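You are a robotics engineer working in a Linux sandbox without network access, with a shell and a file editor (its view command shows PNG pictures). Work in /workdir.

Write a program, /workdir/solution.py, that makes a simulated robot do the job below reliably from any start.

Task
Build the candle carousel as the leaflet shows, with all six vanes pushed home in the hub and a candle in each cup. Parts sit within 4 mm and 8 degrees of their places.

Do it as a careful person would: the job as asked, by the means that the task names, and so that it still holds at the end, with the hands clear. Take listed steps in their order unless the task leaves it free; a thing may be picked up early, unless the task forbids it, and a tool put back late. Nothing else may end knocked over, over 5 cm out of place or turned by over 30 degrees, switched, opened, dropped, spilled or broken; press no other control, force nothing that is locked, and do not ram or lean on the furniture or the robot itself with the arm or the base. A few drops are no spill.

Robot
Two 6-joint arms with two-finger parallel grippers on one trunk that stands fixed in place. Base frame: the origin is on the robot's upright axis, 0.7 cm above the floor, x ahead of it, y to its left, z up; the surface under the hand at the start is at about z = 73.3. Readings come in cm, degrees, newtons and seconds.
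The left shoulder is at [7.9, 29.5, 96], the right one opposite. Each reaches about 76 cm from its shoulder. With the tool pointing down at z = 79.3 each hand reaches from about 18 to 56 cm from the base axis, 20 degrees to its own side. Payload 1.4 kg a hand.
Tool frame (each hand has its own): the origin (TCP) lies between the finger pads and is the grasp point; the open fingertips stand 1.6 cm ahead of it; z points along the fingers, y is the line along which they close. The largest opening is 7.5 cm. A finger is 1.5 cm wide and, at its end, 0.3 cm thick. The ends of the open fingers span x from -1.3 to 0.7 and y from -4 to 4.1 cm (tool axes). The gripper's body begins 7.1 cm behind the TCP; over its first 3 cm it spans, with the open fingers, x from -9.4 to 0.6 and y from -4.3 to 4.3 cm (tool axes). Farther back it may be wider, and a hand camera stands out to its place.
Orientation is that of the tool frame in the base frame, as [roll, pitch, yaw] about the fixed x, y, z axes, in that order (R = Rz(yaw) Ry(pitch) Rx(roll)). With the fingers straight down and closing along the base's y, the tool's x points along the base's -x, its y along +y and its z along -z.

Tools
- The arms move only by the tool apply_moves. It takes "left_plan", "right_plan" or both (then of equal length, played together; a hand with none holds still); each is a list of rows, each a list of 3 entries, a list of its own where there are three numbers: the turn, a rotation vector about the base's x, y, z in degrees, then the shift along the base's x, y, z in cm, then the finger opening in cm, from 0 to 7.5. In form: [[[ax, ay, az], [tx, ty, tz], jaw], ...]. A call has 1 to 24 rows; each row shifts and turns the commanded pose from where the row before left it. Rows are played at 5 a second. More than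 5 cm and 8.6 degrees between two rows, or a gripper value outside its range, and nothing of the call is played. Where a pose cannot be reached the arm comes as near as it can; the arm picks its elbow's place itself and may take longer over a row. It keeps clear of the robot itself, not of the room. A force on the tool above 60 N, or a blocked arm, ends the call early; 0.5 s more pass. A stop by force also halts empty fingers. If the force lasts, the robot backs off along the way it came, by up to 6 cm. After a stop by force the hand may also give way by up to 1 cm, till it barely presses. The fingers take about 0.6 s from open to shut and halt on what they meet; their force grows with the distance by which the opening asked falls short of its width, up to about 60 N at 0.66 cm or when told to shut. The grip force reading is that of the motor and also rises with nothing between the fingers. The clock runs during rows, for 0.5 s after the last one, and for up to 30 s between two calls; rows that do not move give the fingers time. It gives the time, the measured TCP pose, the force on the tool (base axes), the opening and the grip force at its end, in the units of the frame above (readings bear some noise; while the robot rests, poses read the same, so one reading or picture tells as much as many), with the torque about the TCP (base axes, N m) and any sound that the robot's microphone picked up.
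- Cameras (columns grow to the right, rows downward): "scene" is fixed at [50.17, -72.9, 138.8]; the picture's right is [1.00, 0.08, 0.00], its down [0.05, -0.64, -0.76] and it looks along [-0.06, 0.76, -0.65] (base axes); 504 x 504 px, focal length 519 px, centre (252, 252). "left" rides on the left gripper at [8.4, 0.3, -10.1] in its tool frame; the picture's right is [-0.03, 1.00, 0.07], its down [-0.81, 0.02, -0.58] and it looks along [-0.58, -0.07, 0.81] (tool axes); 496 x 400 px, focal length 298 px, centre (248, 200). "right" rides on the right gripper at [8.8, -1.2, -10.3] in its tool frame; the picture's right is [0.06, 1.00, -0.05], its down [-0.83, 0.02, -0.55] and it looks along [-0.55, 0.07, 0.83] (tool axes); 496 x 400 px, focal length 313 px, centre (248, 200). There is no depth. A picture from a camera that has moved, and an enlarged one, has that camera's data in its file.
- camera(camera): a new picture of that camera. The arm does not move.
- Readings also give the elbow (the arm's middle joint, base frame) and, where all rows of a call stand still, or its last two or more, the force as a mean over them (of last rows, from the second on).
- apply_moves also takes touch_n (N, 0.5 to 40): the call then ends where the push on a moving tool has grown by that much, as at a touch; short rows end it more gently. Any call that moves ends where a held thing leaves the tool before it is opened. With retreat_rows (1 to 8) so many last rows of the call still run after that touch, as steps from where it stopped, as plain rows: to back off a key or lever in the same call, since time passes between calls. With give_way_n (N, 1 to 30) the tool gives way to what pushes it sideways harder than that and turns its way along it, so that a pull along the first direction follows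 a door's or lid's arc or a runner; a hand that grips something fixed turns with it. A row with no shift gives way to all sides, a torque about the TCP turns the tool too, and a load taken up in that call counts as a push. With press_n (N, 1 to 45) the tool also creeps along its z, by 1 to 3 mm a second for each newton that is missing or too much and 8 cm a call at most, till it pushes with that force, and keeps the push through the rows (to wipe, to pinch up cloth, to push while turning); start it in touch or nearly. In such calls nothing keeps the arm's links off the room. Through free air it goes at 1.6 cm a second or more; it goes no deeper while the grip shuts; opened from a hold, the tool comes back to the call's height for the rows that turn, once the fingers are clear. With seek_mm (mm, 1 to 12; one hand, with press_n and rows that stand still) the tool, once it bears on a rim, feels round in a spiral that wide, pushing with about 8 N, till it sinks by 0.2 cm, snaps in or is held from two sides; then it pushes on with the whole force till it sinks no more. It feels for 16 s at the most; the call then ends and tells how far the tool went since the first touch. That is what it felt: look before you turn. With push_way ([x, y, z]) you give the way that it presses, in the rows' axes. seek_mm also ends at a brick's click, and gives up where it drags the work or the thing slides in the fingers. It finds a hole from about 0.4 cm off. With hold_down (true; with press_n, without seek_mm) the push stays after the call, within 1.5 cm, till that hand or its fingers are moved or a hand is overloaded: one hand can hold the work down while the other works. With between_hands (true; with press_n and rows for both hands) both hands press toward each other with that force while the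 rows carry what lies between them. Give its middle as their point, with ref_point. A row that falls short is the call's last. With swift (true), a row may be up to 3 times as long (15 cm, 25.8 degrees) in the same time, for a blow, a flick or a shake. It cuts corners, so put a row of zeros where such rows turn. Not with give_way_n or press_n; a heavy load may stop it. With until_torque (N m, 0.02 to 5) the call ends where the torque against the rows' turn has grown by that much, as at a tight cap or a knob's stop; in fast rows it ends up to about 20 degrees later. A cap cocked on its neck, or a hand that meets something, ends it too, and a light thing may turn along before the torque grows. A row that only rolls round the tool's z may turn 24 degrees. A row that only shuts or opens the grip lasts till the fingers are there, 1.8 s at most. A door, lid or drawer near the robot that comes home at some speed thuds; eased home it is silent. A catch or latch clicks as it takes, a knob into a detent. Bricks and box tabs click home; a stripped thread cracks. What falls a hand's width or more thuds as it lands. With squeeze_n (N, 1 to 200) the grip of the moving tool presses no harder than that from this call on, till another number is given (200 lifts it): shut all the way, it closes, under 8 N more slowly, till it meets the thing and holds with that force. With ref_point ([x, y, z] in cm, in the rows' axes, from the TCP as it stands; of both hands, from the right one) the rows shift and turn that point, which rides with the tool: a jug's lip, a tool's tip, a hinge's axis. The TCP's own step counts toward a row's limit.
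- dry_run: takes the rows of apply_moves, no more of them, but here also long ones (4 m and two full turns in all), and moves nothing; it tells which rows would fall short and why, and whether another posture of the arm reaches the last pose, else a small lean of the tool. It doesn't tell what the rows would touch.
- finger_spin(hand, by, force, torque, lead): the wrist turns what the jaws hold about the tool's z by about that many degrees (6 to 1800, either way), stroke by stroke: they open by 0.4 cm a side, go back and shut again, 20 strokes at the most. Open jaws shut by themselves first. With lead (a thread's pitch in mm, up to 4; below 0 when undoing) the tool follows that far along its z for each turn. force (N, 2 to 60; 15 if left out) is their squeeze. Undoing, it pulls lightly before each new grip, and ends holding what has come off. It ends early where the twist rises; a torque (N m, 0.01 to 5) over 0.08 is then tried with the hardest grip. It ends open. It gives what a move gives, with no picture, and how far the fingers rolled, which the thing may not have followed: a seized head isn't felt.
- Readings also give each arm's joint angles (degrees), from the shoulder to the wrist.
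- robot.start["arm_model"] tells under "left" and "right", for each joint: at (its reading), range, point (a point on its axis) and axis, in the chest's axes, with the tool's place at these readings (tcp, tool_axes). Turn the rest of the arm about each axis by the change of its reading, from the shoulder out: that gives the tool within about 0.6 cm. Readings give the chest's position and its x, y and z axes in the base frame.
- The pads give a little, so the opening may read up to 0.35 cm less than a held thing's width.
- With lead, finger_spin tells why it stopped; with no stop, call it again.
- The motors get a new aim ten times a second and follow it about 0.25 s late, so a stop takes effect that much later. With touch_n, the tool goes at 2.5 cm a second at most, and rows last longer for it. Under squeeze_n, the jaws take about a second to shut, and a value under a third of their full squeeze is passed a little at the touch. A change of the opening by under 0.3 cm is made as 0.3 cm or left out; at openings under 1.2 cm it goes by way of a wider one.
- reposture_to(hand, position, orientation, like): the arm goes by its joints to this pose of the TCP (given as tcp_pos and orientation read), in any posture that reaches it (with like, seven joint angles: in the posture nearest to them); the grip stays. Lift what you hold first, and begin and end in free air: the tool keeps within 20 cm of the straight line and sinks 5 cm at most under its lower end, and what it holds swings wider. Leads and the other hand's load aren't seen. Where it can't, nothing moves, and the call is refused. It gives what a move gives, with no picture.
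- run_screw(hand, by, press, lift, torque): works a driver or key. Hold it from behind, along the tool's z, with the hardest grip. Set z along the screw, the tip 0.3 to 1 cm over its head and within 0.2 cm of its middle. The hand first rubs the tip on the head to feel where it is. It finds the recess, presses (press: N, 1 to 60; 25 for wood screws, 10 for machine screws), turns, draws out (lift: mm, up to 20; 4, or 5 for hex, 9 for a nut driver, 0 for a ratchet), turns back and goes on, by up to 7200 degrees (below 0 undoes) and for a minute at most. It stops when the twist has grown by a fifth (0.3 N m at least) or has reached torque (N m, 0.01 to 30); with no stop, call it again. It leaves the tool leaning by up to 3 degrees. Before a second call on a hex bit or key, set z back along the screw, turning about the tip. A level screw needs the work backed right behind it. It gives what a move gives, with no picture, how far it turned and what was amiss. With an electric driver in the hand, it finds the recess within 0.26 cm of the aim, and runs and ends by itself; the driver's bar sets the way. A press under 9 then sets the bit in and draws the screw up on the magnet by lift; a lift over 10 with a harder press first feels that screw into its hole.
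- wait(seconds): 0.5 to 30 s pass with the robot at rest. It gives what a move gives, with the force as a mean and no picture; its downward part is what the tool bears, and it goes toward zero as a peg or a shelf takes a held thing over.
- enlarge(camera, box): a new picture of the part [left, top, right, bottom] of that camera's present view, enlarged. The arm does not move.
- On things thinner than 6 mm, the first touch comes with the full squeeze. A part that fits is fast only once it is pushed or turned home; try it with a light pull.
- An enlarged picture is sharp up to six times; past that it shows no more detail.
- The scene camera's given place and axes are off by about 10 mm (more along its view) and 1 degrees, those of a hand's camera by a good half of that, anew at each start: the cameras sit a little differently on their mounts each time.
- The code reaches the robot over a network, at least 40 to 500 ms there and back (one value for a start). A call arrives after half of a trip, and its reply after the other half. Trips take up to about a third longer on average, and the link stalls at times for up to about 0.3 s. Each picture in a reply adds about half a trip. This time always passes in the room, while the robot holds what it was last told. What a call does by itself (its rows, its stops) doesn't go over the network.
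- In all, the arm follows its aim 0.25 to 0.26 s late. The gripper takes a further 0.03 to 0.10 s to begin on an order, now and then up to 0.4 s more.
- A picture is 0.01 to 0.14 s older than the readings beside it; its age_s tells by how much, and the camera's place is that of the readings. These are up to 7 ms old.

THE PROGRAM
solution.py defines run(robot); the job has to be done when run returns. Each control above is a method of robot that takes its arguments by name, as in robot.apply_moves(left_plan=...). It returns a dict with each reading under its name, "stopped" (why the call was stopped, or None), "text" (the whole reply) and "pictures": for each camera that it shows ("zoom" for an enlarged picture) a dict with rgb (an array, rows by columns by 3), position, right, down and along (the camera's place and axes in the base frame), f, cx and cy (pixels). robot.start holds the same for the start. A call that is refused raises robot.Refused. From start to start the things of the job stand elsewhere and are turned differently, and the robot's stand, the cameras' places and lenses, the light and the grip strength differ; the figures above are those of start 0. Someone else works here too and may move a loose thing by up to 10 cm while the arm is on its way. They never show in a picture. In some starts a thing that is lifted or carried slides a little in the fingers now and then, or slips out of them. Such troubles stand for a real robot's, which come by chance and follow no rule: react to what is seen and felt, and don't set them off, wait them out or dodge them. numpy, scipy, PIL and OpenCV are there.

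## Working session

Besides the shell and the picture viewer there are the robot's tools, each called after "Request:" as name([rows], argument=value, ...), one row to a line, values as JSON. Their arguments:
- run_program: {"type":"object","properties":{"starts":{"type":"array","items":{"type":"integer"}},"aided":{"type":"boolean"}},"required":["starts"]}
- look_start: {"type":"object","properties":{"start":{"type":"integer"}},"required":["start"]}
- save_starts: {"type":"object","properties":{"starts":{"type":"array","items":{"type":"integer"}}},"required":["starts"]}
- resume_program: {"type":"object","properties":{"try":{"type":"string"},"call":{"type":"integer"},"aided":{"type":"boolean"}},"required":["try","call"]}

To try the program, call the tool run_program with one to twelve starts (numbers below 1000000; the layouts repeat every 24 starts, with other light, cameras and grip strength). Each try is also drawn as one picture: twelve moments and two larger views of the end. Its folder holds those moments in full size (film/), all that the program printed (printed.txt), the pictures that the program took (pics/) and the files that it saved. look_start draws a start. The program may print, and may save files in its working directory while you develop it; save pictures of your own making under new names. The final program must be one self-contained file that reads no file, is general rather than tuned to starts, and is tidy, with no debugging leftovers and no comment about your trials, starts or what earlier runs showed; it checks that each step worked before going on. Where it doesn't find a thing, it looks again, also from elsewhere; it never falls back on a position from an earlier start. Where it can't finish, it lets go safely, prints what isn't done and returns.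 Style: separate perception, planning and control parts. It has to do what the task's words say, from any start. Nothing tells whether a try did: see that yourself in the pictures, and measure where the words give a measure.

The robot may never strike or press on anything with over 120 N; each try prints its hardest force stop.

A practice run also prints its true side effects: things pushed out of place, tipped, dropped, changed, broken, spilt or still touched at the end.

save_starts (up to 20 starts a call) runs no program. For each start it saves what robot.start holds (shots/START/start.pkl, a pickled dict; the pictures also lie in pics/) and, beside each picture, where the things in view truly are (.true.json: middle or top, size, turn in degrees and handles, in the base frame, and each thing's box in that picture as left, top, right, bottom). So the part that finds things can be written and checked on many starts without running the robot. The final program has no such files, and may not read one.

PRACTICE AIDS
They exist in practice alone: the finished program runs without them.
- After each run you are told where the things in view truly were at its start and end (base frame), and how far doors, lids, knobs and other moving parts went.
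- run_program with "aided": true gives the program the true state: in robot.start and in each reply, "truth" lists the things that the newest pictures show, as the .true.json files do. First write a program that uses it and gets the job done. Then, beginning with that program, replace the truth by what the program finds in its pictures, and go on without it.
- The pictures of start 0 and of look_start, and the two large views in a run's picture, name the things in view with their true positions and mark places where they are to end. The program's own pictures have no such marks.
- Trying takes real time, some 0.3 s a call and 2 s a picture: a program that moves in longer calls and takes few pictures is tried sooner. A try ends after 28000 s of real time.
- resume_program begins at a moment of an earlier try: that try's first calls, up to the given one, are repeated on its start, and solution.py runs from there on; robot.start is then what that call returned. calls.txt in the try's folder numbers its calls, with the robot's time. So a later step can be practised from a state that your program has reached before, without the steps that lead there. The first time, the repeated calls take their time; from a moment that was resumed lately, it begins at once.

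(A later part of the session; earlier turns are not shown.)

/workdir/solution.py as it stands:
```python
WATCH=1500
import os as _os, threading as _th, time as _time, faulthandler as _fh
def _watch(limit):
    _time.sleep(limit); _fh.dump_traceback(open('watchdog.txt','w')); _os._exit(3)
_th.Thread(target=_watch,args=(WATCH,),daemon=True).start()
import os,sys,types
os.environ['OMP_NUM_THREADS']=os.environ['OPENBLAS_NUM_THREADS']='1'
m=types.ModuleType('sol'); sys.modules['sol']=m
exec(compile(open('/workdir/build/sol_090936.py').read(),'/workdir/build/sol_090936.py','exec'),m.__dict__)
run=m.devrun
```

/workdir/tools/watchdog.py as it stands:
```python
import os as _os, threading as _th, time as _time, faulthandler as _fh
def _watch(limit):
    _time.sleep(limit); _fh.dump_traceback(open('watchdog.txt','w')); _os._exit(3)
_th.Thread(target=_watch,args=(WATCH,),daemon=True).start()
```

```bash
cd /workdir; ls; wc -l src/*.py tools/*.py; cat tools/mk.sh
```

```text
build
pics
runs
shots
solution.py
src
start0
tools
v
   190 src/a_geom.py
   134 src/b_shapes.py
   132 src/c_kit.py
    86 src/d_view.py
   127 src/e_fit.py
   106 src/f_belief.py
   145 src/g_world.py
   303 src/h_eyes.py
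   128 src/i_plan.py
   310 src/i_tasks.py
   125 src/j_drive.py
   559 src/k_job.py
    13 tools/cams.py
    14 tools/common.py
   116 tools/dev.py
    45 tools/devarm.py
    11 tools/draw.py
    73 tools/fit2.py
    18 tools/fitdims.py
    66 tools/fitfinger.py
    25 tools/kin1.py
    26 tools/kin2.py
    23 tools/mock.py
    15 tools/mont.py
    49 tools/params.py
     5 tools/sub.py
    14 tools/tab.py
    26 tools/testdet.py
     5 tools/view.py
     4 tools/watchdog.py
  2893 total
#!/bin/bash
# usage: mk.sh watchdog_seconds experiment.py  -> dev solution.py
cd /workdir; mkdir -p build; f=build/sol_$(date +%H%M%S).py
cat src/*.py tools/dev.py $2 > $f; python -m py_compile $f || exit 1
(echo "WATCH=$1"; cat tools/watchdog.py; cat <<F
import os,sys,types
os.environ['OMP_NUM_THREADS']=os.environ['OPENBLAS_NUM_THREADS']='1'
m=types.ModuleType('sol'); sys.modules['sol']=m
exec(compile(open('/workdir/$f').read(),'/workdir/$f','exec'),m.__dict__)
run=m.devrun
F
) > solution.py
cp $f build/last.py
```

```bash
cd /workdir; cat src/k_job.py
```

```text
PINCH = np.array([-0.2, 0, 0.9])  # about where the fingers bear on what they hold


class Hands:
    """The moves of the two hands, each checked by the cameras."""

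    def __init__(self, robot):
        self.world = World(robot.start)
        self.belief = self.world.belief
        self.eyes = Eyes(robot, self.world)
        self.servos = {arm: Servo(robot, self.world, arm) for arm in self.world.arms}

    def go(self, arm, q, opening=None, alone=True):
        """Take a free way to a posture; if the arm works alone, the other one makes way."""
        other, servo = self.world.other(arm), self.servos[arm]

        def route():
            return Space(self.world, arm, max(opening or 0, arm.opening), other.q).route(q)

        if alone:
            self.make_way(arm, q)
        try:
            postures = route()
        except Trouble:
            if not alone:
                raise
            self.park(other)
            postures = route()
        servo.jaw = opening or servo.jaw
        servo.glide(postures)

    def park(self, arm):
        if travel(parked(arm) - arm.q) > 3:
            self.go(arm, parked(arm), alone=False)

    def make_way(self, arm, q):
        if crowded(self.world, arm, q):
            self.park(self.world.other(arm))

    def aim_camera(self, arm, target, aside, elevation, distance):
        """Bring a hand's camera to a viewpoint, if there is one."""
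        q = viewpoint(self.world, arm, target, aside, elevation, distance)
        if q is not None and travel(q - arm.q) > 4:
            self.go(arm, q, None if self.world.held_by(arm) else 7.5, alone=False)
        return q is not None

    def observe(self, arm, part, guides):
        """See with both hands' cameras how a part stands to those that it is to meet."""
        seen = np.array([self.eyes.look(camera, *guides, part, margin=0.7)
                         for camera in (arm.camera, self.world.other(arm).camera)], bool)
        if not (seen[:, -1].any() and seen[:, :-1].any()):
            raise Trouble(f"the {part.kind} or its seat is out of sight")

    def sees(self, arm, part):
        """Whether a hand sees the part that it is to grip; two hands also see each other."""
        other = self.world.other(arm)
        if part.parent is not other.tool:
            return self.eyes.look(arm.camera, part)[0]
        offered = self.eyes.look(other.camera, part, arm.tool, margin=0.5)
        return any(self.eyes.look(arm.camera, other.tool, part) + offered[1:]) and offered[0]

    def jostled(self, part, amount=1.0):
        """Allow for a held part having slid in the fingers."""
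        self.belief.loosen(part, amount * np.array((0.2, 0.03, 0.2, 1, 2, 1)), PINCH)

    def nudged(self, amount=1.0):
        """Allow for the base having slid on the board."""
        self.belief.loosen(self.world.base, amount * np.array((0.2, 0.2, 0, 0, 0, 1)))

    def close_on(self, arm, part, grasp, away=None, alone=False):
        """Come at a part from the direction `away`, or else along the fingers, and grip it."""
        servo, planned = self.servos[arm], part.pose @ grasp.local
        away = -planned[:3, 2] if away is None else away

        def goal(back=0.0):
            return shift(*back * away) @ part.pose @ grasp.local

        def check():
            if not self.sees(arm, part):
                part.astray = True
                raise Trouble(f"the {part.kind} is not where it was")

        self.world.tried.append(planned)
        if alone:
            self.make_way(arm, arm.joints_for(planned))
        self.go(arm, arm.joints_for(goal(5)), grasp.opening, alone)
        self.belief.loosen(part, (0.3, 0.3, 0.1, 1, 1, 3), apply(part.local, SHAPES[part.kind].middle))
        check()
        if alone and length(gap(planned, goal()) / (1, 1, 1, 12, 12, 12)) > 1.3:
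            raise Trouble(f"the {part.kind} has moved")
        servo.straight(goal(2.2 if part.parent.kind == "tool" else 1.5))
        check()
        servo.straight(goal())
        weights = np.diag([6, 6, 6, 0.3, 0.3, 0.3])
        servo.steer(goal(), grasp.pinch, weights)
        check()
        servo.steer(goal(), grasp.pinch, weights)
        self.report("grasping", arm.tool, goal())
        if length(gap(arm.tool.pose, goal())[:3]) > 0.7:
            raise Trouble(f"the fingers do not get to the {part.kind}")
        servo.grip(0, squeeze_n=40 if alone else 200)
        arm.grasp = grasp
        if not self.grips(arm):
            raise Trouble(f"the fingers did not close on the {part.kind}")
        self.belief.attach(part, arm.tool)
        self.belief.loosen(part, (0.1, 0.2, 0.1, 3, 2, 3), grasp.pinch)

    @staticmethod
    def grips(arm):
        return -0.5 < arm.opening - arm.grasp.width < 0.3

    def confirm_held(self, arm, part):
        if not (self.grips(arm) and self.eyes.look(arm.camera, part)[0]):
            raise Trouble(f"the {part.kind} is not in the hand as it was")

    def back_off(self, arm):
        """Open the fingers a little and draw them back."""
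        servo = self.servos[arm]
        if servo.jaw == 0:
            servo.grip(min(max(arm.opening, arm.grasp.width) + 1.6, 7.5))
        for distance in (5, 3, 1.5):
            if arm.room(arm.joints_for(arm.tool.pose @ shift(z=-distance))) > 0:
                servo.straight(arm.tool.pose @ shift(z=-distance), 1.5)
                break

    def let_go(self, arm, part, onto):
        self.belief.attach(part, onto)
        self.belief.loosen(part, (0.15, 0.15, 0.2, 1, 1, 2))
        self.back_off(arm)

    def pick_up(self, arm, part, grasp):
        self.close_on(arm, part, grasp, Z, alone=True)
        self.servos[arm].straight(shift(z=3.5) @ arm.tool.pose)
        self.confirm_held(arm, part)

    def put_down(self, arm, part):
        tool = plan_rest(self.world, arm, part)
        self.go(arm, arm.joints_for(shift(z=4) @ tool))
        self.servos[arm].straight(tool)
        self.let_go(arm, part, self.world.board)
        part.astray = True

    def hand_over(self, giver, part, grasps):
        """Pass a part to the other hand, which takes it with one of the given grasps."""
        taker = self.world.other(giver)
        meeting = plan_meeting(self.world, giver, part,
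                               replace(giver.grasp, local=inverse(part.local)), grasps)
        if not meeting:
            raise Trouble(f"the hands find no place to pass the {part.kind}")
        self.world.tried.append(giver.tool_at(meeting[0]))
        self.go(giver, meeting[0])
        self.jostled(part, 2)
        self.confirm_held(giver, part)
        self.close_on(taker, part, meeting[1])
        self.back_off(giver)
        self.confirm_held(taker, part)

    def push(self, arm, tool, point, force, shake=1.5, anchor=None):
        """Bear on a pose with a force; the other hand, if at an `anchor`, bears against it."""
        other, partner = self.world.other(arm), None
        if anchor is not None:
            contact = apply(inverse(other.tool.pose) @ arm.tool.pose, point)
            most = min(self.servos[each].strength(at, unit(force + 1e-6))
                       for each, at in ((arm, point), (other, contact)))
            force = unit(force) * min(length(force), most)
            partner = self.servos[other], self.servos[other].pushing(
                anchor, contact, -force - 0.1 * length(force) * Z, shake / 2)
        self.servos[arm].play(self.servos[arm].pushing(tool, point, force, shake), partner)

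    def enter(self, arm, part, mouth, way, guides, twist):
        """Bring the held part's origin to the pose `mouth()` and a little way through it."""
        servo = self.servos[arm]

        def goal(back):
            return shift(*-back * way) @ mouth() @ inverse(part.local)

        def short():
            return (mouth() - part.pose)[:3, 3] @ way

        turning = 0.2 * np.eye(3) + twist * np.outer(way, way)
        for _ in range(4):
            servo.straight(goal(0.8))
            servo.steer(goal(0.7), part.local[:3, 3], np.diag([3, 3, 3, 1, 1, 0.5]))
            for back in (0.25, -0.4):
                self.jostled(part, 0.2)
                self.observe(arm, part, guides)
                arcs = servo.jacobian(part.local[:3, 3])[:3].T
                joint = np.abs(unit(arcs[:3]) @ way).argmax()
                across = np.eye(3) - np.outer(arcs[joint], way) / (arcs[joint] @ way)
                servo.steer(goal(0), part.local[:3, 3], block_diag(18 * across, turning))
                step = max(short() - back, 0) / (arcs[joint] @ way)
                servo.glide([arm.q + step * np.eye(6)[joint]], 0.4)
                self.report(f"at {back}", part, mouth())
            if short() > -0.25:
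                self.push(arm, goal(-0.4), part.local[:3, 3], 1.5 * way)
                self.jostled(part)
                self.nudged()
                self.observe(arm, part, guides)
                self.report("shaken", part, mouth())
            aside = length(np.cross((mouth() - part.pose)[:3, 3], way))
            if short() < -0.25 or (short() < -0.1 and aside < 0.1):
                return
        raise Trouble(f"the {part.kind} does not go in")

    def start_in(self, arm, part, seat, home):
        """Carry a held part to its seat and start it there, turned about as in the pose `home`."""
        world, way = self.world, seat.direction(self.world)

        def place(back=0.0):
            return shift(*-back * way) @ seat.nearest(world, home)

        def on_shaft():
            return pose(place()[:3, :3], world.points(world.of_kind("turntable")[0], SHAFT_TOP * Z))

        def on_posts():
            a, b = (world.points(post, POST_TOP * Z) for post in world.of_kind("post"))
            askew = wrap(heading(b - a) - heading(place()[:3, 0]), 180)
            return pose(rot(askew * Z) @ place()[:3, :3], (a + b) / 2)

        def approach():
            return shift(*-1.5 * way) @ mouths[0][0]() @ inverse(part.local)

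        mouths = [(lambda: place(world.scale * seat.depth), world.of_kind(seat.host),
                   0.3 * (part.kind == "vane"))]
        if part.kind == "bridge":
            mouths = [(on_shaft, world.of_kind("turntable") + world.of_kind("post"), 0.5),
                      (on_posts, world.of_kind("post"), 2)]
        world.tried.append(home @ inverse(part.local))
        self.go(arm, arm.joints_for(approach()), alone=part.kind != "vane")
        if part.kind != "vane":
            other = world.other(arm)
            self.aim_camera(other, np.r_[world.base.pose[:2, 3], home[2, 3]], -35 * other.outward, 30, 42)
        self.jostled(part, 2)
        self.nudged(0.5)
        self.observe(arm, part, mouths[0][1])
        try:
            for mouth, guides, twist in mouths:
                self.enter(arm, part, mouth, way, guides, twist)
        except Trouble:
            self.servos[arm].straight(shift(*way * (way @ gap(arm.tool.pose, approach())[:3]))
                                      @ arm.tool.pose)
            raise
        seat.part = part

    def press(self, arm, seat, force, anchor):
        """Push a started part toward its home, and return its errors as then seen."""
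        world, part = self.world, seat.part
        self.push(arm, seat.nearest(world, part.pose) @ inverse(part.local), part.local[:3, 3],
                  force * seat.direction(world), anchor=anchor)
        self.jostled(part)
        if anchor is None:
            self.nudged()
        else:
            self.jostled(world.held_by(world.other(arm)), 0.5)
        self.belief.loosen(arm.tool, force / 40 * np.array([0.3, 0.3, 0.3, 1, 1, 1]))
        self.observe(arm, part, world.of_kind(seat.host))
        self.report(f"pushed {force} {seat.errors(world, part)}", part, seat.nearest(world, part.pose))
        return seat.errors(world, part)

    def press_home(self, arm, seat, forces, anchor=None):
        """Press with one force after the other, and once more when the part is home. Returns the
        greatest force that was too little."""
        too_little, arrived = 0, False
        try:
            for force in forces:
                short, aside, askew = self.press(arm, seat, force, anchor)
                if aside > 0.5 or askew > 12 or (arrived and short < 0.2):
                    break
                arrived = short < 0.2
                too_little = too_little if arrived else force
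        finally:
            drift = pose() if anchor is None else anchor @ inverse(self.world.other(arm).tool.pose)
            self.push(arm, drift @ arm.tool.pose, PINCH, np.zeros(3), 0, anchor)
        return too_little

    def turn_hub(self, holder, station, seats):
        """Take hold of the hub and turn it until one of the seats faces the station."""
        hub = self.world.of_kind("hub")[0]
        for _ in range(7):
            grasp, angle, seat = plan_stroke(self.world, holder, station, seats)
            self.close_on(holder, hub, grasp)
            self.confirm_held(holder, hub)
            start = hub.pose
            angle += wrap(station.facing - heading(start[:3, 0]) - angle, 60)
            end = pose(rot((heading(start[:3, 0]) + angle) * Z), start[:3, 3])
            self.servos[holder].follow([holder.joints_for(between(start, end, share) @ inverse(hub.local))
                                        for share in eased(int(abs(angle) / 4) + 2)])
            self.report(f"swung {angle}", hub, end)
            if seat:
                return seat
            self.leave_hub(holder)
        raise Trouble("the hub does not turn round")

    def leave_hub(self, holder):
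        """Let go of the hub; the base has gone along with it."""
        world = self.world
        hub, turntable = world.of_kind("hub")[0], world.of_kind("turntable")[0]
        moved = (hub.pose[:3, 3] - world.points(turntable, SHAFT_TOP * Z)) * (1, 1, 0)
        world.base.correct(np.r_[moved @ world.board.pose[:3, :3], 0, 0, 0])
        self.let_go(holder, hub, turntable)
        self.nudged(1.5)

    def report(self, what, part, seat):
        pass


# ----------------------------------------------------------------------------------------
# The job.
# ----------------------------------------------------------------------------------------

class Job(Hands):
    """Builds the carousel seat by seat, and takes stock anew when a step goes wrong."""

    def __init__(self, robot):
        super().__init__(robot)
        self.seats = leaflet()
        self.vane_force = 8

    def wake(self):
        """Raise and park the arms, and find how the cameras sit on the hands."""
        for arm, servo in self.servos.items():
            raised, views = np.r_[arm.q[0], parked(arm)[1:]], []
            for q, opening in zip(np.linspace(raised, parked(arm), 3), (2, 4.5, 7.5)):
                servo.jaw = opening
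                servo.glide([q])
                views.append((self.eyes.snap(arm.camera), arm.opening))
            self.eyes.locate_camera(arm, views)

    def survey(self):
        """Find all parts, and calibrate each arm by views of them from several sides."""
        world = self.world
        self.eyes.review(world.overview)
        for arm, pan in itertools.product(world.arms, (-30, -5, -55)):
            if not world.base:
                self.servos[arm].glide([np.r_[pan * arm.outward, parked(arm)[1:]]])
                self.eyes.review(arm.camera)
                self.servos[arm].glide([parked(arm)])
        if not world.base:
            raise Trouble("the base is not to be seen")
        for arm in world.arms:
            for where in ((0, 50, 48), (30, 60, 38), (-30, 60, 38), (0, 65, 28)):
                if self.aim_camera(arm, world.middle(world.base), *where):
                    self.eyes.review(arm.camera, seek=False)
            self.aim_camera(arm, world.middle(world.base), -35 * arm.outward, 30, 42)
        self.search(world.middle(world.base))

    def search(self, near):
        """Look for missing parts, beginning at a point and going on all over the work area."""
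        world = self.world
        spots = block((34, 56), (-42, -18, 6, 28, 48), (world.board.pose[2, 3],))
        for spot in (np.r_[near[:2], spots[0, 2]], *spots[np.argsort(length(spots - near))]):
            if not self.eyes.missing():
                return
            arm = world.arms[int(spot[1] < world.base.pose[1, 3])]
            self.park(world.other(arm))
            if self.aim_camera(arm, spot, 0, 60, 36):
                self.eyes.review(arm.camera)
        if self.eyes.missing():
            for arm in world.arms:
                self.park(arm)
            self.eyes.review(world.overview)

    def fetch(self, seat):
        """Get a part for the seat into a hand that can seat it, and return that hand's arm."""
        world = self.world
        held = [part for part in map(world.held_by, world.arms) if part]
        try:
            plan = plan_fetch(world, [part for part in held if part.kind == seat.kind] if held
                              else [seat.part] if seat.part else world.loose(seat.kind), seat)
        except Trouble:
            self.empty_hands()
            raise
        if plan.part is seat.part:
            self.close_on(plan.arm, plan.part, plan.grasp, alone=True)
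        elif not held:
            self.pick_up(plan.arm, plan.part, plan.grasp)
        if not plan.relay:
            return plan.arm
        self.hand_over(plan.arm, plan.part, plan.relay)
        return world.other(plan.arm)

    def fit_from_above(self, seat):
        world = self.world
        arm = self.fetch(seat)
        part = world.held_by(arm)
        if not seat.part:
            self.eyes.find_base(world.overview)
            cost, home = plan_home(world, arm, part, replace(arm.grasp, local=inverse(part.local)), seat)
            if not np.isfinite(cost):
                raise Trouble(f"the {part.kind} can't be seated as it is held")
            self.start_in(arm, part, seat, home)
        self.press_home(arm, seat, (2, 5, 9, 14, 20, 28))
        self.let_go(arm, part, world.of_kind(seat.host)[0])
        self.nudged(0.5)
        self.verify(arm, seat)

    def fit_vane(self, seat):
        world = self.world
        if seat.part:
            arm, seats = world.arms[0], [seat]
            blade = next(HOLDS["vane"][0].grasps("vane", world.scale))
            grasp = replace(blade, local=blade.local[0])
        else:
            arm, seats = self.fetch(seat), [each for each in self.seats if not each.part]
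            grasp = replace(arm.grasp, local=inverse(world.held_by(arm).local))
        holder = world.other(arm)
        self.eyes.find_base(world.overview)
        station = plan_station(world, arm, grasp)[1]
        if not station:
            raise Trouble("the hands can't meet at the hub")
        self.go(arm, arm.joints_for(station.standby))
        seat = self.turn_hub(holder, station, seats)
        if seat.part:
            turned = length(rotvec(inverse(station.standby) @ seat.part.pose @ blade.local))
            self.close_on(arm, seat.part, replace(blade, local=blade.local[turned.argmin()]))
        else:
            self.start_in(arm, world.held_by(arm), seat, world.held_by(arm).pose)
        forces = range(max(self.vane_force - 6, 8), 51, 6)
        self.vane_force = self.press_home(arm, seat, forces, holder.tool.pose)
        self.let_go(arm, seat.part, world.of_kind("hub")[0])
        self.leave_hub(holder)
        self.verify(arm, seat)

    def verify(self, arm, seat):
        self.observe(arm, seat.part, self.world.of_kind(seat.host))
        self.report(f"released {seat.errors(self.world, seat.part)}", seat.part, seat.nearest(self.world, seat.part.pose))
        seat.done = seat.holds(self.world, seat.part)
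        if not seat.done:
            raise Trouble(f"the {seat.kind} is not home")

    def empty_hands(self):
        for arm in self.world.arms:
            if self.world.held_by(arm):
                self.put_down(arm, self.world.held_by(arm))

    def next_seat(self):
        """The first seat still to be done; of one kind, those with a started part come first."""
        waiting = [seat for seat in self.seats if not seat.done]
        return min(waiting, key=lambda seat: (seat.kind != waiting[0].kind, not seat.part), default=None)

    def trace(self, arm, part):
        """See where a part is that has left a hand, be it in a seat."""
        world = self.world
        seats = [seat for seat in self.seats if seat.kind == part.kind and seat.part in (None, part)
                 and length(seat.errors(world, part)[:2]) < 7]
        self.belief.attach(part, world.board)
        places = [part.pose] + [seat.nearest(world, part.pose) for seat in seats]
        part.astray = not self.eyes.regain(self.eyes.snap(arm.camera), arm.camera, part, places)
        for seat in seats:
            seat.part = part if not part.astray and seat.engages(world, part) else None
            if seat.part:
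                self.belief.attach(part, world.of_kind(seat.host)[0])
                seat.done = seat.holds(world, part)

    def free_hands(self):
        """Let go of all but a part that is being carried and is surely still held."""
        world = self.world
        for arm in sorted(world.arms, key=lambda arm: arm.grasp is not None and arm.grasp.hold is STEADYING):
            part = world.held_by(arm)
            if not part:
                if self.servos[arm].jaw == 0 or Space(world, arm, arm.opening, None).clearance(
                        arm.q[None])[0, 0] < 1.5:
                    self.back_off(arm)
            elif arm.grasp.hold is STEADYING:
                self.leave_hub(arm)
            elif any(part is seat.part for seat in self.seats) or not (
                    self.grips(arm) and self.eyes.find_in_hand(arm, part)):
                self.let_go(arm, part, world.board)
                self.trace(arm, part)
        for seat in self.seats:
            if seat.part and not seat.done:
                self.trace(min(world.arms, key=lambda arm: length(gap(arm.tool.pose, seat.part.pose)[:3])),
                           seat.part)

    def take_stock(self, thorough):
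        """Find again what has moved or got lost."""
        world = self.world
        self.free_hands()
        near = world.middle(world.base)
        for part in world.loose():
            if part.astray:
                near = world.middle(part)
                world.forget(part)
        hub_astray = any(part.astray for part in world.of_kind("hub"))
        if not self.eyes.find_base(world.overview) or thorough or hub_astray:
            self.inspect()
        for part in world.parts:
            part.astray = False
        self.search(near)

    def inspect(self):
        """Look the carousel over from both sides, and note which parts aren't home after all."""
        world, seats, sightings = self.world, [seat for seat in self.seats if seat.done], []
        self.nudged()
        for seat in seats:
            self.belief.loosen(seat.part, (0.1, 0.1, 0.15, 1, 1, 1))
        for arm in world.arms:
            if not world.held_by(arm) and self.aim_camera(arm, world.points(world.base, 10 * Z),
                                                          -25 * arm.outward, 35, 40):
                self.eyes.find_base(arm.camera)
                view = self.eyes.snap(arm.camera, world.points(world.base, block((-9, 9), (-9, 9), (0, 21))))
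                self.eyes.find_turns(view, arm.camera)
                sightings.append([self.eyes.match(view, arm.camera, seat.part) for seat in seats])
        for seat, seen in zip(seats, zip(*sightings)):
            self.report(f"inspected {seen} {seat.errors(world, seat.part)}", seat.part, seat.part.pose)
            seat.done = seat.holds(world, seat.part)
        for seat, seen in zip(seats, zip(*sightings)):
            if seen.count(False) == 2 and seat.part in world.parts:
                world.forget(seat.part)
            if seat.part not in world.parts:
                seat.part, seat.done = None, False

    def step(self):
        """Do the next thing that is to be done; False if all is done and has been checked."""
        seat = self.next_seat()
        if seat is None:
            self.inspect()
            return self.next_seat() is not None
        (self.fit_vane if seat.kind == "vane" else self.fit_from_above)(seat)
        self.world.tried.clear()
        return True

    def build(self):
        setbacks = 0
        for _ in range(4 * len(self.seats)):
            try:
                if setbacks:
                    self.take_stock(thorough=setbacks % 3 == 0)
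                if not self.step():
                    return
                setbacks = 0
            except Trouble as trouble:
                setbacks += 1
                print(f"Setback: {trouble}.")
                if setbacks > 7:
                    return

    def withdraw(self):
        """Let go of everything and take the hands well clear."""
        for action in (self.free_hands, self.empty_hands,
                       *(partial(self.park, arm) for arm in self.world.arms * 2)):
            with suppress(Trouble):
                action()


def run(robot):
    job = Job(robot)
    try:
        job.wake()
        job.survey()
    except Trouble as trouble:
        print(f"Setback: {trouble}.")
    if job.world.base:
        job.build()
        job.withdraw()
    undone = [seat.kind for seat in job.seats if not seat.done]
    print("Not in place: " + ", ".join(undone) + "." if undone else "The carousel is built.")
```

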